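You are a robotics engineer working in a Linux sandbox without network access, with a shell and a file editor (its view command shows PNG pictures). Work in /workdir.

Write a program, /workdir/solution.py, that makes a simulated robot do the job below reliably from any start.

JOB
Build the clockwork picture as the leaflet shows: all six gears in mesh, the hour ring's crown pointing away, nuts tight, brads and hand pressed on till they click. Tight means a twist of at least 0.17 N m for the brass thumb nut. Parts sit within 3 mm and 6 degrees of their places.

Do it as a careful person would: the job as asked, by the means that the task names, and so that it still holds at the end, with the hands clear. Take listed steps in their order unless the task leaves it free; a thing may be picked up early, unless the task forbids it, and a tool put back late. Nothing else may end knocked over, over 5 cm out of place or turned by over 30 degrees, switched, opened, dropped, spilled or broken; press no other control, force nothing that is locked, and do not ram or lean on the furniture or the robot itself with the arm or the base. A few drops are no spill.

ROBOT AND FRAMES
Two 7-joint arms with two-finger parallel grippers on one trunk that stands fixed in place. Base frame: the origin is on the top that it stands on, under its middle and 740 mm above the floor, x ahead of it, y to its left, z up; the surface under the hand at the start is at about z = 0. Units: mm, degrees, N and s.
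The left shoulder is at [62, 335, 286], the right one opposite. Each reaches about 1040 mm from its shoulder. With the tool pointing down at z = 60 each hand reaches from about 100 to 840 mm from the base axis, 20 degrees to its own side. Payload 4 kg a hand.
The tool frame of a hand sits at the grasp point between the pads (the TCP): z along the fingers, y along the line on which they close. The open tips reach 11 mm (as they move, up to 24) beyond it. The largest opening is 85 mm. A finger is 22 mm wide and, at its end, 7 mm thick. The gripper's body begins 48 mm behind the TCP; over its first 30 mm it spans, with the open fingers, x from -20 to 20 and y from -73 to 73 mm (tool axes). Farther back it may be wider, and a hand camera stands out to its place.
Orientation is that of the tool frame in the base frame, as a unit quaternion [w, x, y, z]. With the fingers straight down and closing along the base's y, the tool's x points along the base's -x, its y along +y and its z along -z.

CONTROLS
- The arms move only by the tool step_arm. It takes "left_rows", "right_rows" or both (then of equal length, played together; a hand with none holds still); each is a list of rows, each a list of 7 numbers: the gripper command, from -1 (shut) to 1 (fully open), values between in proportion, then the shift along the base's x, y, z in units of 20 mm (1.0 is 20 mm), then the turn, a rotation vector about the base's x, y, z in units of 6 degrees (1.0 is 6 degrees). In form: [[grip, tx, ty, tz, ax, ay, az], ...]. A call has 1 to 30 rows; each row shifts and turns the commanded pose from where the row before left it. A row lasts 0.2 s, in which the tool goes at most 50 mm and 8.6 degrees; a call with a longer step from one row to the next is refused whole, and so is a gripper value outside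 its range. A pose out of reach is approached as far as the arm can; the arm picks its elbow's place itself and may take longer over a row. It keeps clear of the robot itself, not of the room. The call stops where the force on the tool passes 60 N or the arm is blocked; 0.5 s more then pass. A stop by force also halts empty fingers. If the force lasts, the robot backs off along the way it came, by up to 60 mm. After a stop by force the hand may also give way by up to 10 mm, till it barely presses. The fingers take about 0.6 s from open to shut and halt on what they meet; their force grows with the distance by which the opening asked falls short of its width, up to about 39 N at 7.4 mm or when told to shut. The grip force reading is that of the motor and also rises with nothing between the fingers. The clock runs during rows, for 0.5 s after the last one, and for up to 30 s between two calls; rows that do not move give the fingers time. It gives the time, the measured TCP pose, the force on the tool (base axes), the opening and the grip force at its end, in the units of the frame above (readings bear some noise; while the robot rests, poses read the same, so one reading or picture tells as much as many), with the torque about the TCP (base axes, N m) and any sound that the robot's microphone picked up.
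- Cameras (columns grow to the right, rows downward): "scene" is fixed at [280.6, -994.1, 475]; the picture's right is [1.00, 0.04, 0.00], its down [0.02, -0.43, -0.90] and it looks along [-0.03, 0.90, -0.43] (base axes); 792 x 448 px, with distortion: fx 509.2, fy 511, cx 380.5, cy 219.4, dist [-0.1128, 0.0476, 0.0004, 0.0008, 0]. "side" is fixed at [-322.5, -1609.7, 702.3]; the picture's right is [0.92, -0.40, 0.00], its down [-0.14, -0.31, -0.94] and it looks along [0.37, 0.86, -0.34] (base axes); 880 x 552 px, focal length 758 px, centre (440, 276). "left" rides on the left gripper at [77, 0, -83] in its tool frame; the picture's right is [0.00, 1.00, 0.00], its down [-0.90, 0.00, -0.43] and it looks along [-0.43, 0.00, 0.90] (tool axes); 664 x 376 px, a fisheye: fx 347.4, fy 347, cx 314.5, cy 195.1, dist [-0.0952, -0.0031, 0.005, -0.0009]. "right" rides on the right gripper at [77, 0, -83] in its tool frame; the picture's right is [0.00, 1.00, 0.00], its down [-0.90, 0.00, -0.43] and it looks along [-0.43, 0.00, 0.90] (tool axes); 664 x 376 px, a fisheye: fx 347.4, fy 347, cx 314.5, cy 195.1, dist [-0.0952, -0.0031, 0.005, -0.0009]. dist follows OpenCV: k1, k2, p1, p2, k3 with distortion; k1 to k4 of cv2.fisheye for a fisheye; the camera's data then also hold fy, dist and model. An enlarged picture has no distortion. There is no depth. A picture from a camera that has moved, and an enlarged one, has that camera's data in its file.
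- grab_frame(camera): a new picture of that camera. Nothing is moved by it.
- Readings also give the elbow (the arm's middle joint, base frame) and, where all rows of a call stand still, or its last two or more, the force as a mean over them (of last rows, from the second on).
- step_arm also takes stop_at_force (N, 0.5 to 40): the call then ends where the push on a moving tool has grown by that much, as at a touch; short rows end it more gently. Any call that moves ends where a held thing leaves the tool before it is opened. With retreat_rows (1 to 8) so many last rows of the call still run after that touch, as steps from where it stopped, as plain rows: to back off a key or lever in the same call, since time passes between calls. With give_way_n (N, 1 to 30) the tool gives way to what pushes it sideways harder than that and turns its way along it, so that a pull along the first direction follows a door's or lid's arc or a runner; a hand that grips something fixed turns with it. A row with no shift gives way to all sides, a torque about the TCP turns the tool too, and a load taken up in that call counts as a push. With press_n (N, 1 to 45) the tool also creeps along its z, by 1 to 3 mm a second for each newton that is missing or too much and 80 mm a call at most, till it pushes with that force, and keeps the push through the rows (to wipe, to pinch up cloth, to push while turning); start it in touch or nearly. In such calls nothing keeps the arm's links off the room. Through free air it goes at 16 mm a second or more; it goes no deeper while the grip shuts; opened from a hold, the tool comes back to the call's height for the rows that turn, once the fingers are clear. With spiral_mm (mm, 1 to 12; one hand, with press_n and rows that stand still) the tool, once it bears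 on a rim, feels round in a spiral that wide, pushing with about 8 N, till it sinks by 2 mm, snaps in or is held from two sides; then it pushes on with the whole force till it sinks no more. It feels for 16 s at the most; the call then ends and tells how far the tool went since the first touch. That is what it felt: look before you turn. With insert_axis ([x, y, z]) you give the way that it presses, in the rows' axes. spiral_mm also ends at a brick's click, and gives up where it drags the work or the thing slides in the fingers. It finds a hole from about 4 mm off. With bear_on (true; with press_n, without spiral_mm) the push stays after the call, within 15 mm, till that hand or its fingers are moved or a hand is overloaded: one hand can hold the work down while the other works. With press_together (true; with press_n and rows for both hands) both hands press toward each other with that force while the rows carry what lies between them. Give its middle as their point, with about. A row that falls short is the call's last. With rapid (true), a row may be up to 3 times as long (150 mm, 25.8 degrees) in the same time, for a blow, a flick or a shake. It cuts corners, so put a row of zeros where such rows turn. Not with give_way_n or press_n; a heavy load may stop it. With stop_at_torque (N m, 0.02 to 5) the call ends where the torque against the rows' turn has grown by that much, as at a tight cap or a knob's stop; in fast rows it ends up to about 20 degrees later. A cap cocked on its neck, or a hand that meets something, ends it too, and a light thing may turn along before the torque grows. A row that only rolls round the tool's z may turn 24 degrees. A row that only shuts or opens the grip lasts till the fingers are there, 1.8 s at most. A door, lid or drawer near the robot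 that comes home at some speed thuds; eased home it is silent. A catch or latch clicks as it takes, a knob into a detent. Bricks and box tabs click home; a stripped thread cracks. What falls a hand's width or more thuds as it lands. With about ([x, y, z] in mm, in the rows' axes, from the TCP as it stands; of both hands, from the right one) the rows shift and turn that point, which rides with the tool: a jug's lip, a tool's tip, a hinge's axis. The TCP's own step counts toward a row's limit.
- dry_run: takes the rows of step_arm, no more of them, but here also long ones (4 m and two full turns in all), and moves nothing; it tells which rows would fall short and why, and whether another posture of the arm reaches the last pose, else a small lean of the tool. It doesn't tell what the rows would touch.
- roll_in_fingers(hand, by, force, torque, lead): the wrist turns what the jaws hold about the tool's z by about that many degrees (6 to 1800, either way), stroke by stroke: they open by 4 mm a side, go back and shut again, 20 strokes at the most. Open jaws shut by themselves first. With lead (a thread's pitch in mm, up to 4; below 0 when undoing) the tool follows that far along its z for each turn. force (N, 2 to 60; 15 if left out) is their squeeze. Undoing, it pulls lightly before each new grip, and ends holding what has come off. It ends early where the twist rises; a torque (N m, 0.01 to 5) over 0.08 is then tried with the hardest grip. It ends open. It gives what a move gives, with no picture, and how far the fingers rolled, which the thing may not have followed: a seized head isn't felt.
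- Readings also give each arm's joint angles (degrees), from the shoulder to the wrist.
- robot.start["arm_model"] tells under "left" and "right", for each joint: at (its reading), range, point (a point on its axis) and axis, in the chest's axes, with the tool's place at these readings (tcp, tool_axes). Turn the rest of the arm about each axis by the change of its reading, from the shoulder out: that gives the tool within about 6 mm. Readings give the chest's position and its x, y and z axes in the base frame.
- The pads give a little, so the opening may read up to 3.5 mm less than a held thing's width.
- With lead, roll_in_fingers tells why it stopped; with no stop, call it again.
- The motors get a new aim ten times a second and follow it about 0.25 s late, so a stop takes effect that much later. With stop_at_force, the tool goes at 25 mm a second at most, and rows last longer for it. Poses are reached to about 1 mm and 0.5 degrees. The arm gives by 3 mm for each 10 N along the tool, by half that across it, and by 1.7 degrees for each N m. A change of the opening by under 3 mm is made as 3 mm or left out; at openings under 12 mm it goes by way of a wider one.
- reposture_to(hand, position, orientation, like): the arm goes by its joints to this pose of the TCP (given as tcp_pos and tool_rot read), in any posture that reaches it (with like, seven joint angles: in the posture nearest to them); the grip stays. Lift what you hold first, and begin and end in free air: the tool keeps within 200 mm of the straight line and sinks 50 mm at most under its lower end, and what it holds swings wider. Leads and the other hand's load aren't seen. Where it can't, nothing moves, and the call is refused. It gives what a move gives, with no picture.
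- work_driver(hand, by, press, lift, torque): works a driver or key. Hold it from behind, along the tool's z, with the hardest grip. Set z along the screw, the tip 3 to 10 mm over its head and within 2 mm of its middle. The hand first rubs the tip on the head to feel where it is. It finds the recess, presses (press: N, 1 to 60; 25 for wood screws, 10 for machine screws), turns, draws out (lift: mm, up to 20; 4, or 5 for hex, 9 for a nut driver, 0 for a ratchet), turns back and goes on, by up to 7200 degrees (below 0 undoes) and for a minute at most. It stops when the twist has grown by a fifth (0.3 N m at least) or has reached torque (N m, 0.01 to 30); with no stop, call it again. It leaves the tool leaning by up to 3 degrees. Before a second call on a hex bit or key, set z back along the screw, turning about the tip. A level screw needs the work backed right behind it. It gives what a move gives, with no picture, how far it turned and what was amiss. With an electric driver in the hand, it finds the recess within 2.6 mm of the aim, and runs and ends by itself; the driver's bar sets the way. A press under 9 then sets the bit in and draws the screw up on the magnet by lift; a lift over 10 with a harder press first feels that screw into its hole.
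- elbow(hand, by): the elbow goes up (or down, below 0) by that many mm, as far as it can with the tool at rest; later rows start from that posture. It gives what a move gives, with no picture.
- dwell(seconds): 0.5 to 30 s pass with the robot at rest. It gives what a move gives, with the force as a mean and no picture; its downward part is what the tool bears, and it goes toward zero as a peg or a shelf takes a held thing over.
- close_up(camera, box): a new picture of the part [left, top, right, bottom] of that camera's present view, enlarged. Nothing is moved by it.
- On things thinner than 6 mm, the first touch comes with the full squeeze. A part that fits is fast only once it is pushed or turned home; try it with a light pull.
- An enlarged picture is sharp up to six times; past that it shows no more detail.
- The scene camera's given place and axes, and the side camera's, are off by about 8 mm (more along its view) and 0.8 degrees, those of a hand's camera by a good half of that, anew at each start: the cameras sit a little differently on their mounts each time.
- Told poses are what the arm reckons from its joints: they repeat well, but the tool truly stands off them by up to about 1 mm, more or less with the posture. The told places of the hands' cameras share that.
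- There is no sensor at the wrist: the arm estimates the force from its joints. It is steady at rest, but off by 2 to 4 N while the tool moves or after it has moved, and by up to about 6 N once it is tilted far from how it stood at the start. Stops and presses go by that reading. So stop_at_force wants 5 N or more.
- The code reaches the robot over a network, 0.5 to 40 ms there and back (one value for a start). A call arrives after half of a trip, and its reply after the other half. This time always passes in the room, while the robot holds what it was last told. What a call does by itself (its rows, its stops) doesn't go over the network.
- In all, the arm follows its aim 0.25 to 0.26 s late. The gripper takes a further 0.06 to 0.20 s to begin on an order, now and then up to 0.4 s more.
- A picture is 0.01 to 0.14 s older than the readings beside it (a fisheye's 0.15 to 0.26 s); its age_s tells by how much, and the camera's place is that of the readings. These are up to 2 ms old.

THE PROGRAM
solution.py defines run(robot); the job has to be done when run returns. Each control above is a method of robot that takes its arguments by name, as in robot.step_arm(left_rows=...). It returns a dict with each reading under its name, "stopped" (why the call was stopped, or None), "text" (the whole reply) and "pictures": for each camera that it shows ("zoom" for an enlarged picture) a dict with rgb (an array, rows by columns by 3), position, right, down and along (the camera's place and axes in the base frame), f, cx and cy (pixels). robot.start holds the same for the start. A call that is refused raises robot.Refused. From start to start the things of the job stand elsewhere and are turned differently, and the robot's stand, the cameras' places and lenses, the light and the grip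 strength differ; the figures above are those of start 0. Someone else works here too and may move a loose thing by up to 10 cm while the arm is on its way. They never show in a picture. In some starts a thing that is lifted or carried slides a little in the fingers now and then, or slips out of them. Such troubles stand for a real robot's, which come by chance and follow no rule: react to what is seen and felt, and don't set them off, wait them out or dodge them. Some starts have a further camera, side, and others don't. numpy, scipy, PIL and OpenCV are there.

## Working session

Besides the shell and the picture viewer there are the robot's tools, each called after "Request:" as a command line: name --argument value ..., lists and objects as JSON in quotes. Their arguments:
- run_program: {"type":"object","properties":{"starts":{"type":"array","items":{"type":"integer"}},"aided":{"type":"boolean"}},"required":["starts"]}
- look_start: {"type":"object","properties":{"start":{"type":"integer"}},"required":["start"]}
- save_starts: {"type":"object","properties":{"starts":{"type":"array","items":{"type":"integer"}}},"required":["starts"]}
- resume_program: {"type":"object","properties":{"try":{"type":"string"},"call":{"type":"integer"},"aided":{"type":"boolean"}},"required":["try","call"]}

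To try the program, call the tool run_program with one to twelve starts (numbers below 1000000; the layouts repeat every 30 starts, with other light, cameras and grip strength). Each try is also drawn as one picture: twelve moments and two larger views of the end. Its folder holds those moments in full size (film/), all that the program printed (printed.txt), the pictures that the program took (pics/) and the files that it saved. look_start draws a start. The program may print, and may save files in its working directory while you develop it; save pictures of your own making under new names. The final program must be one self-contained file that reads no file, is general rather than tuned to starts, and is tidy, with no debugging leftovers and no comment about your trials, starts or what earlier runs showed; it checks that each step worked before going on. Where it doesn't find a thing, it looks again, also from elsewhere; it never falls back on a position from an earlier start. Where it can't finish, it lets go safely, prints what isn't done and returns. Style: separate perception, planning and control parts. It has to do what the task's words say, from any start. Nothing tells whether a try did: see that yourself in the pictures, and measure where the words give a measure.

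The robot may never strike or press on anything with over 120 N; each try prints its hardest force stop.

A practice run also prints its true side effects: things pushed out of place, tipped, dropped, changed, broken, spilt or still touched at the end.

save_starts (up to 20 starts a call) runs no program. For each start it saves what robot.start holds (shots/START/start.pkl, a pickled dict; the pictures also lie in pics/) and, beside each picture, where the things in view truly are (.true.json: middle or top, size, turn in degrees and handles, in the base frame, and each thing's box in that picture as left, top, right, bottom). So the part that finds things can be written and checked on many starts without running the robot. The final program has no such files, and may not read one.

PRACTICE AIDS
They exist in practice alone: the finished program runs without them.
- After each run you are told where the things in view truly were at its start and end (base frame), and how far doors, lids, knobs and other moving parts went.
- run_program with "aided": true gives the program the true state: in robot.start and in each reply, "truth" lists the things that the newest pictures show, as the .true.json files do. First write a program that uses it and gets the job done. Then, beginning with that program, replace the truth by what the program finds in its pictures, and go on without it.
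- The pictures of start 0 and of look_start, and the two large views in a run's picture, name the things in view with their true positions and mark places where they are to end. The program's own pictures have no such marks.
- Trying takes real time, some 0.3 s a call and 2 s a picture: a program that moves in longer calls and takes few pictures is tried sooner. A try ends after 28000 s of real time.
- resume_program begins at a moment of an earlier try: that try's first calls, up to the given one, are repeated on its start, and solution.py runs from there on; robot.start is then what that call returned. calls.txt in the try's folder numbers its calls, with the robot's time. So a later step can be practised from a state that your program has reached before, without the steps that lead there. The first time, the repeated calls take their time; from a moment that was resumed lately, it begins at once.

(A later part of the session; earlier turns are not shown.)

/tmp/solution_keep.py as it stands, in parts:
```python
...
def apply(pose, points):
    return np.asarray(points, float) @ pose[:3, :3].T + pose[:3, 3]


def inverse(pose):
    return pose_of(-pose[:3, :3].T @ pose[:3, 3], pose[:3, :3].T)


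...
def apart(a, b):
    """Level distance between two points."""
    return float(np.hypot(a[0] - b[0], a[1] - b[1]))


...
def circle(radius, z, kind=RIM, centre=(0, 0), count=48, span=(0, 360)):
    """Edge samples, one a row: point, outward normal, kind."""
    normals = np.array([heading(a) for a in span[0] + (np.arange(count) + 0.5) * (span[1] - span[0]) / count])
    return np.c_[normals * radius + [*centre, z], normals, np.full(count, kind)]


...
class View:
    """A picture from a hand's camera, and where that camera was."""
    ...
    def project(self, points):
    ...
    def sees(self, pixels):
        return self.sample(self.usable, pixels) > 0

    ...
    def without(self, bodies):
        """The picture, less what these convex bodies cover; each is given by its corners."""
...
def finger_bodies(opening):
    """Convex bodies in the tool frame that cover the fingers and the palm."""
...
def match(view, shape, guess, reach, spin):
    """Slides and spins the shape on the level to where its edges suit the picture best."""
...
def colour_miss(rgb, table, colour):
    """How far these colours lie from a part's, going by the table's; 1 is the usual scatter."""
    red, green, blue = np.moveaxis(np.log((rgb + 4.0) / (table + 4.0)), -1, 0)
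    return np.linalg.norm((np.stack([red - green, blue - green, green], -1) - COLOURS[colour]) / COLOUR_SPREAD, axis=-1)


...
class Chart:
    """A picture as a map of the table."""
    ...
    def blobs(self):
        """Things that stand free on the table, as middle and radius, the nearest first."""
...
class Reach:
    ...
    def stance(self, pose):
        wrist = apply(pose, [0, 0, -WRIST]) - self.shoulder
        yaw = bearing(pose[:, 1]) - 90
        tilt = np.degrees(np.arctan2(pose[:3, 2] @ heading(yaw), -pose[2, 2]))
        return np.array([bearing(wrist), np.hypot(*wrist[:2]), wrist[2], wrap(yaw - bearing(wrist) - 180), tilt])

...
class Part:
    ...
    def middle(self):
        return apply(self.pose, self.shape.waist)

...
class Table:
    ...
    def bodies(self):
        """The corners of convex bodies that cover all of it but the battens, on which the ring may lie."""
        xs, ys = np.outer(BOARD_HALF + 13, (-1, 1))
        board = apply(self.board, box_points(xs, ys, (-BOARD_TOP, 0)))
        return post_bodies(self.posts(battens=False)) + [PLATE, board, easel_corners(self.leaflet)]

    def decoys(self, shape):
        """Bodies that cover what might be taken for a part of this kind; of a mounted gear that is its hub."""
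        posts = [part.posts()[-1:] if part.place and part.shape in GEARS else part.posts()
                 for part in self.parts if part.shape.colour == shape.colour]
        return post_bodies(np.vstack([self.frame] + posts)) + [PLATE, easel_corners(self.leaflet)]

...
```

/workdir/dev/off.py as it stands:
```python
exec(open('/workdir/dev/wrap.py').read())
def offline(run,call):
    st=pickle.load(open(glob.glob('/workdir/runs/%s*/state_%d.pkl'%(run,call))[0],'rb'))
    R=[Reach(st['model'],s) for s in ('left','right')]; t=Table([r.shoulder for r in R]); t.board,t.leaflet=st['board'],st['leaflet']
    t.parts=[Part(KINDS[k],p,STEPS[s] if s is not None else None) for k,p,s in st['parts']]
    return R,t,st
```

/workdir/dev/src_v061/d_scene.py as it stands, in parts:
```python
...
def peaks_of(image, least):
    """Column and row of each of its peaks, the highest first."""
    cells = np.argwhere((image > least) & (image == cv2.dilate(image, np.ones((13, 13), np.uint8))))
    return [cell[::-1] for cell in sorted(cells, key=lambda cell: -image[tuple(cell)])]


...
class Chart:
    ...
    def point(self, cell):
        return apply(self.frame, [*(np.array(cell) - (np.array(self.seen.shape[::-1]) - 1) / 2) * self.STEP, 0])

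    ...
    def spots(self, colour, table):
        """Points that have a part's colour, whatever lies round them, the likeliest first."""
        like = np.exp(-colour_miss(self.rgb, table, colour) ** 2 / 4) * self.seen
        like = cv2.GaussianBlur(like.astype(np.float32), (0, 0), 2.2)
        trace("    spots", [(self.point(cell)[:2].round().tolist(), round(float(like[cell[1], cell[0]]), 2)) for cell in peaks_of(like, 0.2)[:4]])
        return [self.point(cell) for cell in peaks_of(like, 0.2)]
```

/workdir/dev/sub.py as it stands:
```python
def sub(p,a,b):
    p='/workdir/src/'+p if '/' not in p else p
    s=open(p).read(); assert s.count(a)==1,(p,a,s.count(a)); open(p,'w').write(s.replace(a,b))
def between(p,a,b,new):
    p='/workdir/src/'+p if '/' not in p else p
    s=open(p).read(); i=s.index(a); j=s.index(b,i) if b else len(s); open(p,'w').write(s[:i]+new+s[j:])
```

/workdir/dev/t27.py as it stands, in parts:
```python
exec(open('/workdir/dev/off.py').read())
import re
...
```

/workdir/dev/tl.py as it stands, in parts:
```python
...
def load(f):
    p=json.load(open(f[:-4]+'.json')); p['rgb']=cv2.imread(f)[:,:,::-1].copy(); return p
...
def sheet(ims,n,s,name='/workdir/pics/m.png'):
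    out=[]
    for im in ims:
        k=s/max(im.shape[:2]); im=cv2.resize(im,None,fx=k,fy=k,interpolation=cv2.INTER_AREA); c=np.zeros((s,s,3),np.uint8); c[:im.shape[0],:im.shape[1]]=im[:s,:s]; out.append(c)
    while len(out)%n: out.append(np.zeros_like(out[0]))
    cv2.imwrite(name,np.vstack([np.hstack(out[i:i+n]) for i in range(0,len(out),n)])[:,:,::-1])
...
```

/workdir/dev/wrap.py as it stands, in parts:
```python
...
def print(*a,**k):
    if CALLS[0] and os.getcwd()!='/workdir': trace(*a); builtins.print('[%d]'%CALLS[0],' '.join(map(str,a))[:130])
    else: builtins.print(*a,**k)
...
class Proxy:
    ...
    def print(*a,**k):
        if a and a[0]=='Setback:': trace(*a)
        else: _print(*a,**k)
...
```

```bash
cd /workdir; grep -h " roll " runs/060_start22/trace.txt runs/060_start82/trace.txt runs/060_start119/trace.txt runs/062_start1023/trace.txt | cut -c1-170 | sed 's/the twist at the wrist rose to the torque asked for/TW/'; ls runs/*/links.txt | tr '\n' ' '; python - <<'E'
import pickle
s=pickle.load(open('/workdir/shots/29/start.pkl','rb')); print([k for k in s]); print(s['arm_model']['left'])
E
```

```text
[413]     roll 900 0.3 [317.2  22.1  70. ] 900.0 6 None [-50.34 397.31  94.37 175.17   0.71]
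[415]     roll 900 0.3 [317.5  22.1  65.6] 750.0 5 None [-50.12 399.05  89.99 144.9    0.34]
[417]     roll 732.65 0.3 [318.1  21.5  65.3] 536.0 6 TW [ -50.1   400.41   89.69 -178.42    0.36]
[418]     roll 60 0.3 [317.8  22.5  66.2] 40.0 4 TW [ -49.98  398.3    90.58 -161.59    0.53]
[419]     roll 45 0.22 [317.7  22.6  66.1] 1.0 2 TW [ -49.93  398.68   90.49 -163.43    0.43]
[441]     roll 900 0.3 [211.9  22.   68.4] 900.0 6 None [ 66.93 381.84  92.79 172.82   0.34]
[443]     roll 900 0.3 [212.8  21.6  66.6] 900.0 6 None [ 65.93 382.24  90.98 173.66   0.14]
[445]     roll 551.61 0.3 [212.4  22.   64.3] 539.0 8 None [ 66.6  381.92  88.7  -39.05  -0.28]
[447]     roll 180.0 0.3 [212.2  21.8  64.6] 180.0 4 None [ 66.91 383.27  88.99 -39.62  -0.28]
[448]     roll 60 0.3 [212.5  21.8  64.6] 60.0 1 None [ 66.64 384.05  89.   -99.27  -0.14]
[449]     roll 45 0.22 [212.6  21.7  64.5] 0.0 2 TW [  66.8   383.86   88.89 -100.05   -0.36]
[462]     roll 900 0.3 [318.2  21.9  68. ] 900.0 6 None [ -49.76  400.28   92.19 -174.54    0.28]
[464]     roll 900 0.3 [317.8  22.   65.6] 760.0 5 None [-49.74 400.1   89.79 145.01   0.48]
[466]     roll 623.11 0.3 [318.9  22.3  64.4] 508.0 5 TW [ -50.24  399.09   88.58 -138.13    0.69]
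[467]     roll 60 0.3 [318.8  22.5  64.1] 1.0 2 TW [ -50.23  399.73   88.28 -139.41    0.57]
[468]     roll 45 0.22 [318.6  22.4  63.9] 0.0 2 TW [ -50.26  399.68   88.08 -139.26    0.57]
[489]     roll 900 0.3 [212.6  21.3  69.5] 900.0 6 None [ 66.03 386.79  93.66 179.05  -0.71]
[491]     roll 900 0.3 [213.2  21.5  67.9] 900.0 6 None [ 65.68 384.44  92.06 178.49  -0.22]
[493]     roll 649.24 0.3 [212.6  21.8  65.4] 362.0 4 TW [  66.63  383.76   89.6  -168.4    -0.07]
[494]     roll 60 0.3 [212.5  21.7  65.4] 1.0 2 TW [  66.72  383.92   89.6  -169.31   -0.14]
[495]     roll 45 0.22 [212.7  21.   65.9] 45.0 2 None [  66.55  383.57   90.1  -152.57   -0.16]
[497]     roll 287.24 0.3 [212.9  21.5  64.4] 1.0 2 TW [  66.57  383.59   88.6  -167.04   -0.07]
[498]     roll 60 0.3 [212.9  21.6  64.4] 0.0 2 TW [  66.66  383.98   88.6  -168.75   -0.14]
[499]     roll 45 0.22 [212.8  21.4  64.1] 41.0 4 TW [  66.7   382.99   88.3  -150.87   -0.09]
[433]     roll 900 0.3 [ 350.3 -184.    67.9] 900.0 6 None [ 26.26 324.87  91.99 179.04  -0.01]
[435]     roll 900 0.3 [ 350.7 -183.4   65.1] 770.0 5 None [ 27.01 325.79  89.2  127.92   0.16]
[437]     roll 653.22 0.3 [ 350.5 -184.    64.8] 530.0 6 TW [ 26.58 322.33  88.89 178.82   0.5 ]
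[438]     roll 60 0.3 [ 349.2 -184.2   64.6] 60.0 2 None [ 26.59 319.73  88.67 179.89   0.75]
[439]     roll 45 0.22 [ 349.2 -184.4   64.6] 1.0 2 TW [ 26.68 322.34  88.7  177.22   0.25]
[471]     roll 900 0.3 [ 274.5 -259.4   68.2] 900.0 6 None [-70.31 627.8   92.28 174.85  -0.17]
[473]     roll 900 0.3 [ 274.9 -258.4   65.8] 900.0 6 None [-69.93 627.76  89.9  173.74  -0.25]
[475]     roll 541.71 0.3 [ 274.8 -259.    65.5] 403.0 5 TW [-70.2  627.35  89.59 -49.8    0.4 ]
[476]     roll 60 0.3 [ 274.5 -259.4   65.5] 1.0 2 TW [-70.11 627.99  89.6  -51.73   0.26]
[477]     roll 45 0.22 [ 274.3 -259.4   65.3] 15.0 2 TW [-70.14 627.74  89.4  -69.47   0.25]
[507]     roll 900 0.3 [316.7 223.   68.3] 900.0 6 None [ -22.54  277.28   92.5  -178.44    0.13]
[509]     roll 900 0.3 [317.2 222.8  67.1] 770.0 5 None [-22.25 281.53  91.28 131.38  -0.11]
[511]     roll 811.57 0.3 [316.8 222.9  64.7] 557.0 6 None [-22.42 276.21  88.89 164.97   0.4 ]
[513]     roll 254.57 0.3 [317.6 222.8  65.3] 38.0 2 TW [ -22.67  277.72   89.5  -172.96    0.23]
[514]     roll 60 0.3 [317.6 222.8  65.2] 1.0 2 TW [ -22.66  277.72   89.4  -175.98    0.23]
[515]     roll 45 0.22 [317.6 222.7  65.1] 1.0 2 TW [ -22.55  277.62   89.3  -178.77    0.25]
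[537]     roll 900 0.3 [212.3 222.1  67.7] 900.0 6 None [  74.14  572.43   91.87 -179.51    0.05]
[539]     roll 900 0.3 [212.2 222.   65.3] 900.0 6 None [  74.37  575.53   89.48 -179.9    -0.55]
[541]     roll 557.54 0.3 [210.9 222.   65.6] 331.0 4 TW [  74.91  570.99   89.79 -150.94    0.03]
[542]     roll 60 0.3 [210.9 222.4  65.7] 2.0 2 TW [  74.87  571.26   89.89 -161.23    0.15]
[543]     roll 45 0.22 [210.5 222.5  66.1] 1.0 2 TW [  74.72  571.93   90.3  -116.81    0.15]
runs/058_start51/links.txt runs/058_start59/links.txt runs/058_start81/links.txt runs/058_start89/links.txt runs/059_start22/links.txt runs/059_start52/links.txt runs/060_start111/links.txt runs/060_start112/links.txt runs/060_start119/links.txt runs/060_start22/links.txt runs/060_start52/links.txt runs/060_start82/links.txt runs/062_start1019/links.txt runs/062_start1023/links.txt ['stopped', 'text', 'clock', 'left_tcp_pos', 'left_tool_rot', 'left_wrist_force', 'left_torque', 'left_opening', 'left_finger_force', 'left_joint angles', 'left_elbow', 'right_tcp_pos', 'right_tool_rot', 'right_wrist_force', 'right_torque', 'right_opening', 'right_finger_force', 'right_joint angles', 'right_elbow', 'chest position', 'chest axes', 'pictures', 'arm_model']
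{'at': [38.85, 46.05, 0.31, 40.25, -0.2, 93.64, 141.38], 'range': [[-175.0, 175.0], [-126.0, 126.0], [-175.0, 175.0], [2.0, 145.0], [-175.0, 175.0], [-117.0, 117.0], [-175.0, 175.0]], 'point': [[60.0, 330.0, -128.3], [63.4, 334.2, 0.0], [185.3, 244.1, 146.0], [299.3, 144.1, 292.0], [457.7, 9.2, 305.5], [540.2, -56.9, 312.3], [540.3, -57.1, 144.9]], 'axis': [[0.0, 0.0, -1.0], [0.6273, 0.7788, 0.0], [0.5606, -0.4516, 0.694], [0.6244, 0.7811, 0.0039], [0.7793, -0.6233, 0.0646], [0.6246, 0.781, 0.0005], [0.0011, -0.0003, -1.0]], 'slides': [False, False, False, False, False, False, False], 'tcp': [540.4, -57.1, 2.8], 'tool_axes': [[-1.0, 0.0006, -0.0011], [0.0006, 1.0, -0.0003], [0.0011, -0.0003, -1.0]]}
```

```bash
cd /workdir; cat > dev/links.py <<'E'
exec(open('/workdir/dev/tl.py').read())
def read_links(pat='*'):
    rows=[]
    for f in sorted(glob.glob(f'/workdir/runs/{pat}/links.txt')):
        for l in open(f):
            m=re.match(r'(\d+) (\w+) \[(.*?)\] \[(.*?)\] \[(.*?)\] (\{.*\})',l)
            rows.append((f.split('/')[-2],int(m[1]),m[2],np.array(m[3].split(),float),np.array(m[4].split(','),float),np.array(m[5].split(),float),eval(m[6])))
    return rows
E
cat > /tmp/a.py <<'E'
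exec(open('/workdir/dev/links.py').read())
rows=read_links('0[56]*')
import collections
by=collections.defaultdict(list)
for r in rows:
    if r[1]<13: continue
    st=r[3]; s=np.hypot(st[1],st[2]); a=np.arccos(np.clip((s*s+421**2-314**2)/(2*s*421),-1,1))+np.arctan2(st[2],st[1]); z=286+421*np.sin(a)
    by[r[0]].append((round(z-r[5][2]),r[1],r[2],st.tolist(),r[4][2],r[4][6],r[6].get('leaflet'),r[6]['wall']))
for k,v in by.items():
    v.sort(reverse=True); print(k,len(v),sum(x[0]>50 for x in v)); last=-99
    seen=[]
    for x in v[:40]:
        if x[0]>60 and all(abs(x[1]-y)>8 for y in seen): print('   ',x); seen.append(x[1])
E
python /tmp/a.py
```

```text
058_start51 326 153
    (276, 371, 'left', [23.0, 297.0, 52.0, -78.0, -0.0], np.float64(88.8), np.float64(-6.5), 394, 585)
    (234, 388, 'left', [21.0, 288.0, 47.0, -53.0, 12.0], np.float64(95.0), np.float64(-31.3), 388, 581)
    (222, 448, 'left', [-16.0, 411.0, 89.0, 169.0, -0.0], np.float64(91.8), np.float64(125.5), 219, 337)
    (207, 424, 'left', [-6.0, 317.0, 76.0, -38.0, -0.0], np.float64(94.2), np.float64(-39.1), 305, 449)
    (199, 408, 'left', [-7.0, 323.0, 69.0, -27.0, 0.0], np.float64(96.3), np.float64(-49.3), 295, 442)
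    (195, 398, 'left', [12.0, 289.0, 52.0, -17.0, 0.0], np.float64(99.1), np.float64(-65.9), 360, 539)
058_start59 317 5
    (62, 353, 'right', [79.0, 360.0, 117.0, 78.0, -0.0], np.float64(-60.4), np.float64(28.2), 286, 349)
058_start81 351 135
    (224, 485, 'left', [-16.0, 410.0, 88.0, 141.0, 0.0], np.float64(91.6), np.float64(153.6), 219, 337)
    (171, 384, 'left', [24.0, 298.0, 53.0, -76.0, -0.0], np.float64(102.5), np.float64(-4.2), 393, 586)
    (149, 458, 'left', [35.0, 429.0, 51.0, -63.0, -0.0], np.float64(107.9), np.float64(2.4), 397, 624)
    (147, 470, 'left', [30.0, 427.0, 53.0, -58.0, -0.0], np.float64(108.2), np.float64(-2.2), 366, 584)
    (136, 423, 'left', [3.0, 301.0, 53.0, -43.0, 0.0], np.float64(108.3), np.float64(-34.5), 327, 496)
    (136, 401, 'left', [22.0, 286.0, 47.0, -55.0, 12.0], np.float64(108.8), np.float64(-23.4), 390, 583)
    (132, 449, 'left', [-7.0, 320.0, 75.0, -38.0, 0.0], np.float64(105.5), np.float64(-32.9), 301, 444)
058_start89 307 2
059_start22 289 6
    (129, 31, 'right', [50.0, 367.0, 141.0, 133.0, -0.0], np.float64(-79.9), np.float64(74.3), 263, 268)
    (92, 420, 'left', [-50.0, 402.0, 90.0, 145.0, -0.0], np.float64(-63.2), np.float64(160.6), 237, 270)
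    (74, 81, 'left', [-59.0, 450.0, 140.0, -133.0, -0.0], np.float64(-61.8), np.float64(90.3), 287, 305)
059_start52 178 28
    (97, 237, 'left', [-41.0, 446.0, 81.0, -113.0, -0.0], np.float64(-62.2), np.float64(62.7), 165, 248)
    (95, 33, 'right', [51.0, 363.0, 140.0, 133.0, -0.0], np.float64(-73.0), np.float64(79.3), 289, 288)
    (93, 259, 'left', [-92.0, 460.0, 81.0, -76.0, -0.0], np.float64(-61.0), np.float64(27.5), 363, 398)
    (92, 83, 'left', [-59.0, 450.0, 141.0, -133.0, -0.0], np.float64(-67.1), np.float64(87.0), 282, 285)
    (73, 329, 'left', [-108.0, 422.0, -31.0, -146.0, 42.0], np.float64(-46.7), np.float64(51.6), 398, 508)
    (68, 223, 'left', [-72.0, 671.0, 56.0, -117.0, -0.0], np.float64(-59.0), np.float64(94.3), 263, 356)
060_start111 335 47
    (140, 244, 'right', [73.0, 447.0, 56.0, 116.0, -0.0], np.float64(-69.6), np.float64(58.9), 166, 153)
    (126, 365, 'right', [73.0, 466.0, 80.0, 107.0, 0.0], np.float64(-68.9), np.float64(54.7), 185, 162)
    (72, 308, 'right', [82.0, 488.0, 80.0, 23.0, 0.0], np.float64(-54.3), np.float64(-18.9), 247, 230)
    (61, 512, 'left', [-7.0, 321.0, 91.0, -179.0, -0.0], np.float64(-58.6), np.float64(121.5), 309, 443)
    (61, 356, 'right', [85.0, 475.0, 34.0, -17.0, 20.0], np.float64(-47.1), np.float64(-49.7), 260, 230)
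060_start112 313 54
    (125, 32, 'right', [51.0, 368.0, 139.0, 133.0, -0.0], np.float64(-78.9), np.float64(74.9), 268, 271)
    (105, 240, 'left', [-41.0, 446.0, 51.0, -114.0, -0.0], np.float64(-61.5), np.float64(59.9), 150, 231)
    (94, 460, 'left', [-50.0, 404.0, 89.0, 140.0, -0.0], np.float64(-63.8), np.float64(165.8), 233, 266)
    (91, 283, 'left', [-79.0, 532.0, 80.0, -79.0, -0.0], np.float64(-59.8), np.float64(38.2), 305, 348)
    (84, 88, 'left', [-59.0, 451.0, 141.0, -133.0, -0.0], np.float64(-64.6), np.float64(88.6), 285, 292)
    (82, 357, 'left', [-105.0, 496.0, 17.0, -139.0, 28.0], np.float64(-52.6), np.float64(73.2), 402, 496)
    (79, 263, 'left', [-92.0, 461.0, 50.0, -46.0, -0.0], np.float64(-54.2), np.float64(-2.1), 373, 411)
    (73, 311, 'left', [-76.0, 351.0, 127.0, -65.0, 0.0], np.float64(-65.9), np.float64(12.9), 364, 352)
    (68, 334, 'right', [79.0, 409.0, 116.0, 96.0, 0.0], np.float64(-59.2), np.float64(49.8), 370, 364)
    (66, 225, 'left', [-72.0, 671.0, 58.0, -96.0, 0.0], np.float64(-57.9), np.float64(74.1), 266, 358)
    (61, 192, 'left', [-74.0, 575.0, 56.0, -29.0, -0.0], np.float64(-48.4), np.float64(-2.7), 308, 356)
060_start119 314 2
060_start22 293 10
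    (122, 31, 'right', [50.0, 366.0, 141.0, 133.0, -0.0], np.float64(-78.7), np.float64(75.4), 272, 274)
    (92, 416, 'left', [-50.0, 403.0, 91.0, 145.0, -0.0], np.float64(-63.5), np.float64(161.3), 237, 268)
    (70, 81, 'left', [-59.0, 450.0, 141.0, -132.0, -0.0], np.float64(-59.9), np.float64(91.7), 286, 311)
060_start52 303 16
    (118, 32, 'right', [50.0, 364.0, 140.0, 134.0, -0.0], np.float64(-77.9), np.float64(75.9), 281, 265)
    (97, 83, 'left', [-59.0, 450.0, 141.0, -133.0, -0.0], np.float64(-68.1), np.float64(86.3), 278, 283)
    (85, 434, 'left', [-50.0, 404.0, 89.0, 155.0, -0.0], np.float64(-61.1), np.float64(152.2), 234, 275)
060_start82 329 18
    (117, 32, 'right', [50.0, 366.0, 140.0, 133.0, -0.0], np.float64(-77.5), np.float64(75.8), 281, 277)
    (93, 465, 'left', [-50.0, 402.0, 90.0, 145.0, 0.0], np.float64(-63.4), np.float64(160.4), 235, 269)
    (75, 80, 'left', [-59.0, 452.0, 140.0, -132.0, -0.0], np.float64(-61.7), np.float64(90.0), 286, 300)
    (64, 181, 'left', [-74.0, 577.0, 55.0, -109.0, 0.0], np.float64(-49.8), np.float64(76.4), 302, 353)
062_start1019 312 23
    (180, 478, 'left', [-70.0, 628.0, 89.0, 149.0, 0.0], np.float64(-92.2), np.float64(175.5), 97, 170)
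062_start1023 368 5
    (97, 32, 'right', [64.0, 535.0, 139.0, 132.0, -0.0], np.float64(-66.2), np.float64(93.2), 244, 296)
    (84, 509, 'left', [-22.0, 282.0, 91.0, 131.0, -0.0], np.float64(-67.8), np.float64(161.0), 230, 331)
```

```bash
cd /workdir; cat > solution.py <<'E'
def show(n,r): print(n, r['clock'], r['left_tcp_pos'], r['left_joint angles'], r['left_elbow'], r['stopped'], [l for l in r['text'].split('\n') if 'lean' in l or 'press' in l or ('elbow' in l and '_elbow' not in l)])
def run(robot):
    print([k for k in robot.start], robot.start['stopped'])
    g=2*33.6/85-1
    show('up',robot.step_arm(left_rows=[[g,0,0,1,0,0,0]]*3))
    r=robot.elbow(hand='left',by=100); show('elbow',r); print([k for k in r])
    show('elbow',robot.elbow(hand='left',by=300))
    show('elbow',robot.elbow(hand='left',by=300))
    show('still',robot.step_arm(left_rows=[[g,0,0,0,0,0,0]]*10))
    show('down',robot.step_arm(left_rows=[[g,0,0,-1,0,0,0]]*3))
    show('slow',robot.step_arm(left_rows=[[g,0,0,-0.1,0,0,0]]*10))
    show('still',robot.step_arm(left_rows=[[g,0,0,0,0,0,0]]*30))
    show('up',robot.step_arm(left_rows=[[g,0,0,1,0,0,0]]*3))
E
```

```text
(no output)
```

Request:
resume_program --try "061_start1019" --call 521

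```text
start 1019: the program ran to its end; ended at 1206 s after 9 calls; force stops 0; side effects: none; picture: runs/064_start1019/film.png
truly, at the start (base frame, mm): largest brass gear middle [225.0, -42.0, 14.0], turned -152.0 degrees; large pewter gear middle [421.0, -642.0, 7.0], turned -178.0 degrees; smallest copper gear middle [42.0, 71.0, 7.0], turned -50.0 degrees; medium brass gear middle [556.0, -748.0, 7.0], turned 48.0 degrees; small pewter gear middle [797.0, -318.0, 7.0], turned 149.0 degrees; broad copper gear middle [254.0, -402.0, 7.0], turned -115.0 degrees; copper spacer middle [228.0, -289.0, 7.0], turned -10.0 degrees; copper spacer middle [247.0, -138.0, 7.0], turned 5.0 degrees; hour ring middle [116.0, -94.0, 12.0], turned 45.0 degrees; enamel brad middle [553.0, -284.0, 6.0], turned -17.0 degrees; enamel brad middle [320.0, -494.0, 6.0], turned -174.0 degrees; enamel brad middle [502.0, -506.0, 6.0], turned -19.0 degrees; enamel brad middle [659.0, -382.0, 6.0], turned -56.0 degrees; enamel brad middle [129.0, 23.0, 6.0], turned 166.0 degrees; brass thumb nut middle [197.0, 125.0, 7.0], turned 168.0 degrees; brass thumb nut middle [142.0, 72.0, 7.0], turned -156.0 degrees
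truly, at the end (base frame, mm): largest brass gear middle [314.0, -221.0, 34.0], turned -24.0 degrees; large pewter gear middle [362.0, -253.0, 27.0], turned -14.0 degrees; smallest copper gear middle [355.0, -295.0, 27.0], turned -56.0 degrees; medium brass gear middle [373.0, -327.0, 27.0], turned 78.0 degrees; small pewter gear middle [409.0, -309.0, 27.0], turned -108.0 degrees; broad copper gear middle [451.0, -314.0, 27.0], turned -10.0 degrees; copper spacer middle [276.0, -259.0, 25.0], turned 21.0 degrees; copper spacer middle [351.0, -184.0, 25.0], turned -100.0 degrees; hour ring middle [318.0, -216.0, 34.0], turned -45.0 degrees; enamel brad middle [373.0, -327.0, 40.0], turned 60.0 degrees; enamel brad middle [362.0, -253.0, 40.0], turned 120.0 degrees; enamel brad middle [355.0, -295.0, 40.0], turned 150.0 degrees; enamel brad middle [409.0, -309.0, 40.0], turned 60.0 degrees; enamel brad middle [451.0, -314.0, 40.0], turned 13.0 degrees; brass thumb nut middle [75.0, -187.0, 13.0], turned 106.0 degrees; brass thumb nut middle [351.0, -184.0, 44.0], turned -104.0 degrees
['stopped', 'text', 'clock', 'left_tcp_pos', 'left_tool_rot', 'left_wrist_force', 'left_mean force', 'left_torque', 'left_opening', 'left_finger_force', 'left_joint angles', 'left_elbow', 'right_tcp_pos', 'right_tool_rot', 'right_wrist_force', 'right_mean force', 'right_torque', 'right_opening', 'right_finger_force', 'right_joint angles', 'right_elbow', "left joints allow a turn about the tool's z of", 'the left upper arm leant on something, up to 42 N', 'chest position', 'chest axes', 'hardest press of base, trunk or arm so far', 'pictures', 'arm_model'] None
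up 1186.4 [88.8, -182.8, 147.1] [24.3, 76.7, -77.2, 88.3, 21.6, 55.2, 79.3] [435.9, 172.0, 387.9] None ['hardest press of base, trunk or arm so far: 48 N']
elbow 1188.4 [88.7, -183.3, 146.6] [30.7, 62.3, -53.1, 88.5, -10.3, 53.5, 105.4] [381.9, 148.1, 486.0] None ['hardest press of base, trunk or arm so far: 48 N']
['stopped', 'text', 'clock', 'left_tcp_pos', 'left_tool_rot', 'left_wrist_force', 'left_torque', 'left_opening', 'left_finger_force', 'left_joint angles', 'left_elbow', 'right_tcp_pos', 'right_tool_rot', 'right_wrist_force', 'right_torque', 'right_opening', 'right_finger_force', 'right_joint angles', 'right_elbow', 'chest position', 'chest axes', 'hardest press of base, trunk or arm so far', 'pictures']
elbow 1190.9 [88.9, -183.3, 146.5] [57.4, 48.9, -2.1, 89.7, -53.1, 72.3, 137.9] [235.1, 66.0, 563.1] None ['hardest press of base, trunk or arm so far: 48 N']
elbow 1191.8 [89.0, -183.3, 146.4] [57.4, 48.9, -2.2, 89.7, -53.0, 72.3, 137.9] [235.1, 66.0, 563.1] None ['hardest press of base, trunk or arm so far: 48 N']
still 1194.3 [89.1, -183.3, 146.4] [57.4, 48.9, -2.2, 89.7, -53.0, 72.3, 137.9] [235.1, 66.0, 563.1] None ['hardest press of base, trunk or arm so far: 48 N']
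down 1195.5 [89.1, -183.2, 86.4] [57.2, 55.3, -2.5, 90.0, -54.6, 68.2, 143.6] [251.9, 41.9, 524.9] None ['hardest press of base, trunk or arm so far: 48 N']
slow 1198.0 [88.9, -183.5, 67.0] [56.9, 57.6, -3.0, 89.8, -54.8, 66.7, 145.1] [258.0, 36.0, 512.0] None ['hardest press of base, trunk or arm so far: 48 N']
still 1204.6 [88.9, -183.5, 67.0] [56.9, 57.5, -2.9, 89.8, -54.8, 66.7, 145.1] [258.0, 36.0, 512.0] None ['hardest press of base, trunk or arm so far: 48 N']
up 1205.7 [89.4, -183.4, 126.4] [57.4, 50.9, -2.2, 90.0, -53.5, 70.8, 139.8] [240.1, 57.9, 551.0] None ['hardest press of base, trunk or arm so far: 48 N']
```

```bash
cd /workdir; cat > /tmp/a.py <<'E'
exec(open('/workdir/dev/off.py').read())
import os
call=sorted(int(f.split('_')[-1][:-4]) for f in glob.glob('/workdir/runs/062_start1023/state_*.pkl'))[0]
R,t,st=offline('062_start1023',call); t.parts=[p for p in t.parts if p.shape in (RING,NUT,HAND)]; t.battens=st['strays']
print([(p.shape.name,p.middle.round()) for p in offline('062_start1023',call)[1].parts if p.shape is SPACER])
P=np.array([98,402,7.]); ims=[]
for f in sorted(glob.glob('/workdir/runs/061_start1023/pics/*_left.png')):
    v=View(load(f),st['arms'][0][0]); tool=v.told@inverse(TOLD)
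    v=v.without([apply(tool,b) for b in finger_bodies(85)])
    uv=v.project(P[None]); 
    if not v.sees(uv)[0]: continue
    w=v.without(t.bodies()); ch=Chart(w,t.board)
    bl=[(m[:2].round(),round(r)) for m,r in ch.blobs() if apart(m,P)<40] if ch.table is not None else None
    print(f[-12:],R[0].stance(tool).round(),uv,w.sees(uv),bl)
    im=v.rgb.copy(); im[w.usable==0]//=2; u,vv=uv[0].astype(int); im=np.pad(im,((60,60),(60,60),(0,0)))[vv:vv+120,u:u+120].copy(); cv2.putText(im,f[-12:-9],(2,12),0,0.4,(255,255,0)); ims.append(im)
sheet(ims,7,200)
E
python /tmp/a.py; cat runs/061_start1023/printed.txt
```

```text
[('copper spacer', array([279., 338.,   7.]))]
104_left.png [-62. 330. 277.  20.  -0.] [[193.21 338.97]] [ True] []
114_left.png [-20. 290. 256.  -0.   0.] [[254.57 333.64]] [ True] [(array([ 98., 389.]), 31)]
120_left.png [ 50. 290. 256.  -0.   0.] [[301.55 299.  ]] [ True] [(array([102., 385.]), 31)]
127_left.png [ 15. 431. 360.  -0.   0.] [[280.54 325.9 ]] [ True] [(array([ 96., 396.]), 21)]
463_left.png [-62. 332. 274.  20.   0.] [[189.85 337.58]] [ True] []
471_left.png [-20. 290. 254.   0.   0.] [[254.3  333.26]] [ True] [(array([ 99., 387.]), 34)]
481_left.png [ 50. 292. 254.  -0.   0.] [[300.28 298.57]] [ True] [(array([ 97., 387.]), 29)]
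490_left.png [ 15. 429. 359.  -0.  -0.] [[280.37 326.62]] [ True] [(array([ 99., 387.]), 30)]
575_left.png [-62. 328. 273.  20.  -0.] [[190.33 339.58]] [ True] []
584_left.png [-20. 290. 254.  -0.   0.] [[254.75 334.41]] [ True] [(array([ 99., 390.]), 31)]
593_left.png [ 50. 291. 254.   0.   0.] [[300.07 300.03]] [ True] [(array([107., 383.]), 33)]
603_left.png [ 15. 431. 359.   0.   0.] [[280.43 325.42]] [ True] [(array([100., 379.]), 37)]
688_left.png [-62. 329. 274.  20.  -0.] [[190.53 339.72]] [ True] []
697_left.png [-20. 291. 254.   0.   0.] [[252.92 332.99]] [ True] [(array([ 98., 390.]), 31)]
Setback: no copper spacer is to be seen
Setback: no copper spacer is to be seen
The clockwork picture is built.
```

View /workdir/pics/m.png

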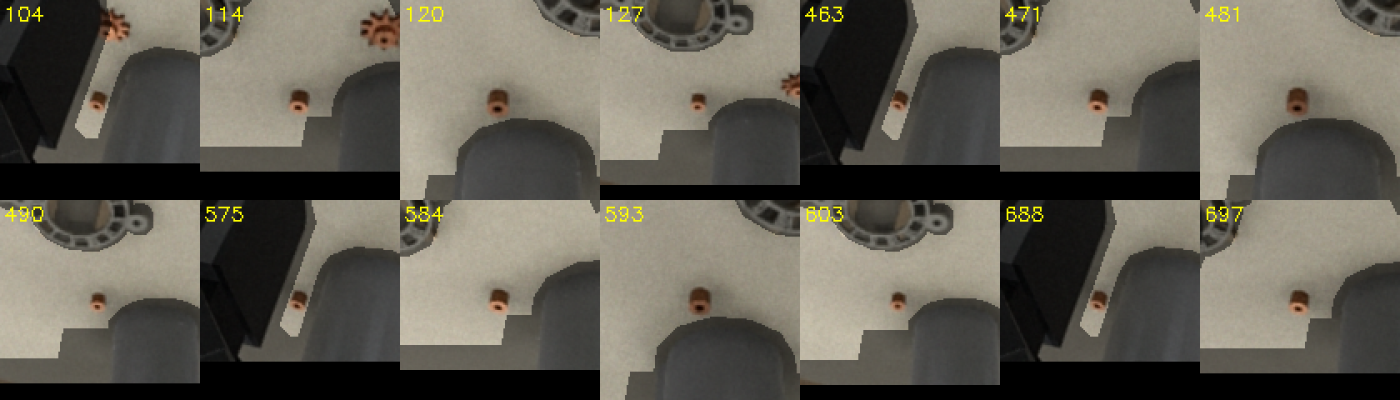

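```bash
cd /workdir; cat > /tmp/e.py <<'E'
exec(open('/workdir/dev/sub.py').read())
between('d_scene.py','    def blobs(self):','    def spots(self','''    def blobs(self, level):
        """Things that stand free on the table, as middle and radius, the nearest first; level scales the contrast."""
        flat = np.where(self.seen[..., None], self.rgb, self.table).astype(np.uint8)
        colour = cv2.GaussianBlur(np.log(flat.astype(np.float32) + 8), (0, 0), 0.8)
        contrast = (colour - np.log(cv2.medianBlur(flat, 61).astype(np.float32) + 8)) / level
        odd = ((np.abs(contrast).max(axis=2) > 0.25) | (np.ptp(contrast, axis=2) > 0.14)) & self.seen
        odd = cv2.morphologyEx(odd.astype(np.uint8), cv2.MORPH_CLOSE, np.ones((3, 3), np.uint8))
        bare = (np.ptp(colour - np.log(self.table + 8), axis=2) < 0.12) & (odd == 0)
        blobs = []
        for contour in cv2.findContours(odd, cv2.RETR_EXTERNAL, cv2.CHAIN_APPROX_NONE)[0]:
            cell, radius = cv2.minEnclosingCircle(contour)
            area = cv2.contourArea(cv2.convexHull(contour))
            if area * self.STEP ** 2 < 90 or radius * self.STEP > 95 or area < 0.55 * radius ** 2:
                continue
            around = cv2.circle(np.zeros_like(odd), np.round(cell).astype(int), int(radius) + 5, 1, 3) * self.seen > 0
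            if bare[around].sum() > 0.65 * around.sum():
                blobs.append((self.point(cell), radius * self.STEP))
        return sorted(blobs, key=lambda blob: apart(blob[0], self.eye))

''')
E
cat dev/sub.py; python /tmp/e.py; sed -n '/def blobs/,$p' src/d_scene.py | tail -14
cat > /tmp/a.py <<'E'
exec(open('/workdir/dev/off.py').read())
trace=lambda *a:None
call=sorted(int(f.split('_')[-1][:-4]) for f in glob.glob('/workdir/runs/062_start1023/state_*.pkl'))[0]
R,t,st=offline('062_start1023',call); t.parts=[p for p in t.parts if p.shape in (RING,NUT,HAND)]; t.battens=st['strays']
P=np.array([98,402,7.]); ims=[]
for f in sorted(glob.glob('/workdir/runs/061_start1023/pics/*_left.png')):
    v=View(load(f),st['arms'][0][0]); tool=v.told@inverse(TOLD)
    v=v.without([apply(tool,b) for b in finger_bodies(85)])
    uv=v.project(P[None]); 
    if not v.sees(uv)[0]: continue
    w=v.without(t.bodies()); ch=Chart(w,t.board)
    print(f[-12:],[(len(ch.blobs(k)),[(m[:2].round(),round(r)) for m,r in ch.blobs(k) if apart(m,P)<40]) for k in (1,1.5,2)])
    c2=Chart(v.without(t.decoys(SPACER)+t.bodies()),t.board)
    like = np.exp(-colour_miss(c2.rgb, ch.table, 'copper') ** 2 / 4) * c2.seen
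    like = cv2.GaussianBlur(like.astype(np.float32), (0, 0), 2.2)
    for L in (like,cv2.morphologyEx(like,cv2.MORPH_TOPHAT,np.ones((21,21))), like-2*cv2.GaussianBlur(like,(0,0),20)):
        print('     ',[(apply(inverse(t.board),c2.point(c))[:2].round().tolist() if apart(c2.point(c),P)>15 else 'HERE', round(float(L[c[1],c[0]]),2)) for c in peaks_of(L,0.2)[:5]])
E
python /tmp/a.py
```

```text
def sub(p,a,b):
    p='/workdir/src/'+p if '/' not in p else p
    s=open(p).read(); assert s.count(a)==1,(p,a,s.count(a)); open(p,'w').write(s.replace(a,b))
def between(p,a,b,new):
    p='/workdir/src/'+p if '/' not in p else p
    s=open(p).read(); i=s.index(a); j=s.index(b,i) if b else len(s); open(p,'w').write(s[:i]+new+s[j:])
            area = cv2.contourArea(cv2.convexHull(contour))
            if area * self.STEP ** 2 < 90 or radius * self.STEP > 95 or area < 0.55 * radius ** 2:
                continue
            around = cv2.circle(np.zeros_like(odd), np.round(cell).astype(int), int(radius) + 5, 1, 3) * self.seen > 0
            if bare[around].sum() > 0.65 * around.sum():
                blobs.append((self.point(cell), radius * self.STEP))
        return sorted(blobs, key=lambda blob: apart(blob[0], self.eye))

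    def spots(self, colour, table):
        """Points that have a part's colour, whatever lies round them, the likeliest first."""
        like = np.exp(-colour_miss(self.rgb, table, colour) ** 2 / 4) * self.seen
        like = cv2.GaussianBlur(like.astype(np.float32), (0, 0), 2.2)
        trace("    spots", [(self.point(cell)[:2].round().tolist(), round(float(like[cell[1], cell[0]]), 2)) for cell in peaks_of(like, 0.2)[:4]])
        return [self.point(cell) for cell in peaks_of(like, 0.2)]
104_left.png [(11, []), (9, [(array([ 99., 405.]), 18)]), (7, [(array([ 99., 405.]), 17)])]
      [([-480.0, -554.0], 0.74), ([-480.0, -582.0], 0.72), ([-480.0, -506.0], 0.71), ([-466.0, -338.0], 0.68), ([-462.0, -406.0], 0.67)]
      [([-124.0, 162.0], 0.63), ('HERE', 0.58), ([-386.0, 62.0], 0.57), ([14.0, 194.0], 0.41), ([-386.0, -46.0], 0.4)]
      [([-124.0, 162.0], 0.52), ('HERE', 0.5), ([-386.0, 60.0], 0.37), ([14.0, 194.0], 0.33), ([-386.0, -42.0], 0.32)]
114_left.png [(12, [(array([ 98., 389.]), 31)]), (10, [(array([ 96., 404.]), 16)]), (10, [(array([ 97., 406.]), 15)])]
      [([-396.0, -368.0], 0.73), ([34.0, -266.0], 0.72), ([-394.0, -340.0], 0.7), ([-124.0, 160.0], 0.65), ([-420.0, -392.0], 0.61)]
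      [([-390.0, -318.0], 0.53), ([-124.0, 160.0], 0.53), ([34.0, -266.0], 0.5), ('HERE', 0.45), ([10.0, 190.0], 0.43)]
      [([-124.0, 160.0], 0.4), ('HERE', 0.38), ([32.0, -266.0], 0.37), ([-396.0, -396.0], 0.32), ([10.0, 190.0], 0.32)]
120_left.png [(5, [(array([102., 385.]), 31)]), (6, [(array([ 93., 401.]), 16)]), (4, [(array([ 94., 402.]), 14)])]
      [([-456.0, 664.0], 0.78), ([-350.0, 712.0], 0.75), ([-438.0, 588.0], 0.75), ([-426.0, 558.0], 0.74), ([-122.0, 152.0], 0.69)]
      [([-122.0, 152.0], 0.58), ([-354.0, 712.0], 0.52), ([-412.0, 260.0], 0.45), ([-136.0, 706.0], 0.42), ([-408.0, 460.0], 0.39)]
      [([-122.0, 152.0], 0.45), ([-410.0, 260.0], 0.35), ('HERE', 0.25), ([-404.0, 414.0], 0.24), ([-408.0, 452.0], 0.21)]
127_left.png [(7, [(array([ 96., 396.]), 21)]), (6, [(array([ 95., 405.]), 15)]), (7, [(array([ 95., 405.]), 13)])]
      [([-262.0, 714.0], 0.73), ([274.0, 730.0], 0.71), ([-122.0, 154.0], 0.71), ([54.0, 712.0], 0.66), ([-110.0, 734.0], 0.65)]
      [([-122.0, 154.0], 0.59), ([8.0, 188.0], 0.52), ([188.0, 710.0], 0.48), ('HERE', 0.47), ([298.0, 746.0], 0.45)]
      [([-122.0, 154.0], 0.47), ([8.0, 188.0], 0.41), ('HERE', 0.4), ([-264.0, 714.0], 0.35), ([296.0, 740.0], 0.34)]
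463_left.png [(4, []), (4, [(array([ 99., 405.]), 18)]), (1, [(array([ 99., 405.]), 17)])]
      [([-480.0, -538.0], 0.76), ([-480.0, -518.0], 0.75), ([-468.0, -584.0], 0.74), ([-480.0, -476.0], 0.72), ([-480.0, -330.0], 0.7)]
      [('HERE', 0.59), ([-388.0, 60.0], 0.49), ([-386.0, -50.0], 0.39), ([-436.0, -206.0], 0.29), ([-442.0, -28.0], 0.21)]
      [('HERE', 0.52), ([-386.0, 56.0], 0.31), ([-386.0, -46.0], 0.3)]
471_left.png [(5, [(array([ 99., 387.]), 34)]), (2, [(array([ 96., 405.]), 17)]), (2, [(array([ 97., 406.]), 15)])]
      [([-396.0, -392.0], 0.69), ([-398.0, -372.0], 0.68), ([-396.0, -344.0], 0.67), ('HERE', 0.58)]
      [([-392.0, -320.0], 0.53), ('HERE', 0.46), ([-396.0, -392.0], 0.21), ([-398.0, -372.0], 0.2)]
      [('HERE', 0.4), ([-396.0, -394.0], 0.32), ([-392.0, -320.0], 0.32), ([-422.0, -394.0], 0.29), ([-418.0, -356.0], 0.22)]
481_left.png [(2, [(array([ 97., 387.]), 29)]), (3, [(array([ 95., 401.]), 16)]), (1, [(array([ 94., 402.]), 14)])]
      [([-452.0, 658.0], 0.79), ([-434.0, 594.0], 0.77), ([-348.0, 710.0], 0.77), ([-426.0, 550.0], 0.75), ([-422.0, 672.0], 0.75)]
      [([-350.0, 712.0], 0.6), ([-412.0, 254.0], 0.47), ([-136.0, 704.0], 0.46), ([-408.0, 462.0], 0.41), ([-480.0, 660.0], 0.29)]
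      [([-410.0, 256.0], 0.35), ([-402.0, 412.0], 0.27), ([-350.0, 714.0], 0.25), ([-408.0, 458.0], 0.21), ([-138.0, 704.0], 0.21)]
490_left.png [(2, [(array([ 99., 387.]), 30)]), (3, [(array([ 95., 404.]), 15)]), (2, [(array([ 95., 405.]), 14)])]
      [([-264.0, 714.0], 0.74), ([276.0, 708.0], 0.72), ([272.0, 730.0], 0.72), ([54.0, 718.0], 0.67), ([-112.0, 724.0], 0.67)]
      [([186.0, 708.0], 0.49), ([56.0, 718.0], 0.48), ([298.0, 746.0], 0.47), ('HERE', 0.47), ([140.0, 714.0], 0.4)]
      [('HERE', 0.39), ([298.0, 742.0], 0.35), ([-264.0, 714.0], 0.35), ([54.0, 720.0], 0.23)]
575_left.png [(3, []), (2, [(array([100., 404.]), 19)]), (1, [(array([ 98., 404.]), 17)])]
      [([-480.0, -540.0], 0.75), ([-480.0, -582.0], 0.73), ([-480.0, -442.0], 0.68), ([-460.0, -382.0], 0.68), ([-460.0, -368.0], 0.68)]
      [('HERE', 0.56), ([-386.0, 58.0], 0.55), ([-386.0, -50.0], 0.41), ([-442.0, -208.0], 0.3), ([-444.0, -28.0], 0.2)]
      [('HERE', 0.49), ([-386.0, 56.0], 0.36), ([-386.0, -46.0], 0.32), ([-444.0, -30.0], 0.2)]
584_left.png [(5, [(array([ 99., 390.]), 31)]), (3, [(array([ 97., 405.]), 17)]), (2, [(array([ 98., 406.]), 15)])]
      [([-394.0, -388.0], 0.68), ([-396.0, -356.0], 0.67), ([-394.0, -324.0], 0.66), ([-420.0, -392.0], 0.63), ('HERE', 0.57)]
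      [([-392.0, -318.0], 0.53), ('HERE', 0.46)]
      [('HERE', 0.39), ([-392.0, -318.0], 0.32), ([-422.0, -394.0], 0.31), ([-396.0, -394.0], 0.3), ([-414.0, -340.0], 0.23)]
593_left.png [(3, [(array([107., 383.]), 33)]), (3, [(array([ 97., 400.]), 15)]), (1, [(array([ 96., 401.]), 14)])]
      [([-454.0, 664.0], 0.78), ([-430.0, 590.0], 0.77), ([-452.0, 632.0], 0.76), ([-422.0, 550.0], 0.76), ([-352.0, 706.0], 0.75)]
      [([-356.0, 708.0], 0.58), ([-408.0, 256.0], 0.45), ([-138.0, 704.0], 0.44), ([-406.0, 446.0], 0.42), ([-408.0, 462.0], 0.41)]
      [([-406.0, 258.0], 0.35), ([-404.0, 410.0], 0.26), ('HERE', 0.24), ([-406.0, 450.0], 0.22), ([-354.0, 710.0], 0.22)]
603_left.png [(3, [(array([100., 379.]), 37)]), (2, [(array([ 95., 404.]), 16)]), (2, [(array([ 95., 406.]), 14)])]
      [([-260.0, 716.0], 0.74), ([276.0, 712.0], 0.71), ([-104.0, 718.0], 0.66), ([-122.0, 728.0], 0.66), ([54.0, 716.0], 0.65)]
      [([186.0, 708.0], 0.48), ([56.0, 714.0], 0.47), ('HERE', 0.45), ([296.0, 744.0], 0.44), ([140.0, 710.0], 0.4)]
      [('HERE', 0.38), ([-262.0, 716.0], 0.35), ([294.0, 740.0], 0.33), ([54.0, 720.0], 0.22)]
688_left.png [(3, []), (2, [(array([ 99., 404.]), 19)]), (1, [(array([100., 405.]), 16)])]
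      [([-480.0, -546.0], 0.76), ([-480.0, -582.0], 0.75), ([-480.0, -512.0], 0.74), ([-458.0, -408.0], 0.69), ([-464.0, -340.0], 0.68)]
      [([-386.0, 58.0], 0.56), ('HERE', 0.56), ([-386.0, -48.0], 0.4), ([-434.0, -206.0], 0.28), ([-444.0, -28.0], 0.22)]
      [('HERE', 0.49), ([-386.0, 56.0], 0.37), ([-386.0, -46.0], 0.31), ([-444.0, -30.0], 0.21)]
697_left.png [(5, [(array([ 98., 390.]), 31)]), (3, [(array([ 97., 406.]), 16)]), (2, [(array([ 97., 406.]), 15)])]
      [([-394.0, -362.0], 0.69), ('HERE', 0.59)]
      [([-392.0, -320.0], 0.51), ('HERE', 0.48), ([-430.0, -396.0], 0.2)]
      [('HERE', 0.41), ([-420.0, -396.0], 0.32), ([-396.0, -396.0], 0.32), ([-392.0, -322.0], 0.3), ([-416.0, -348.0], 0.24)]
```

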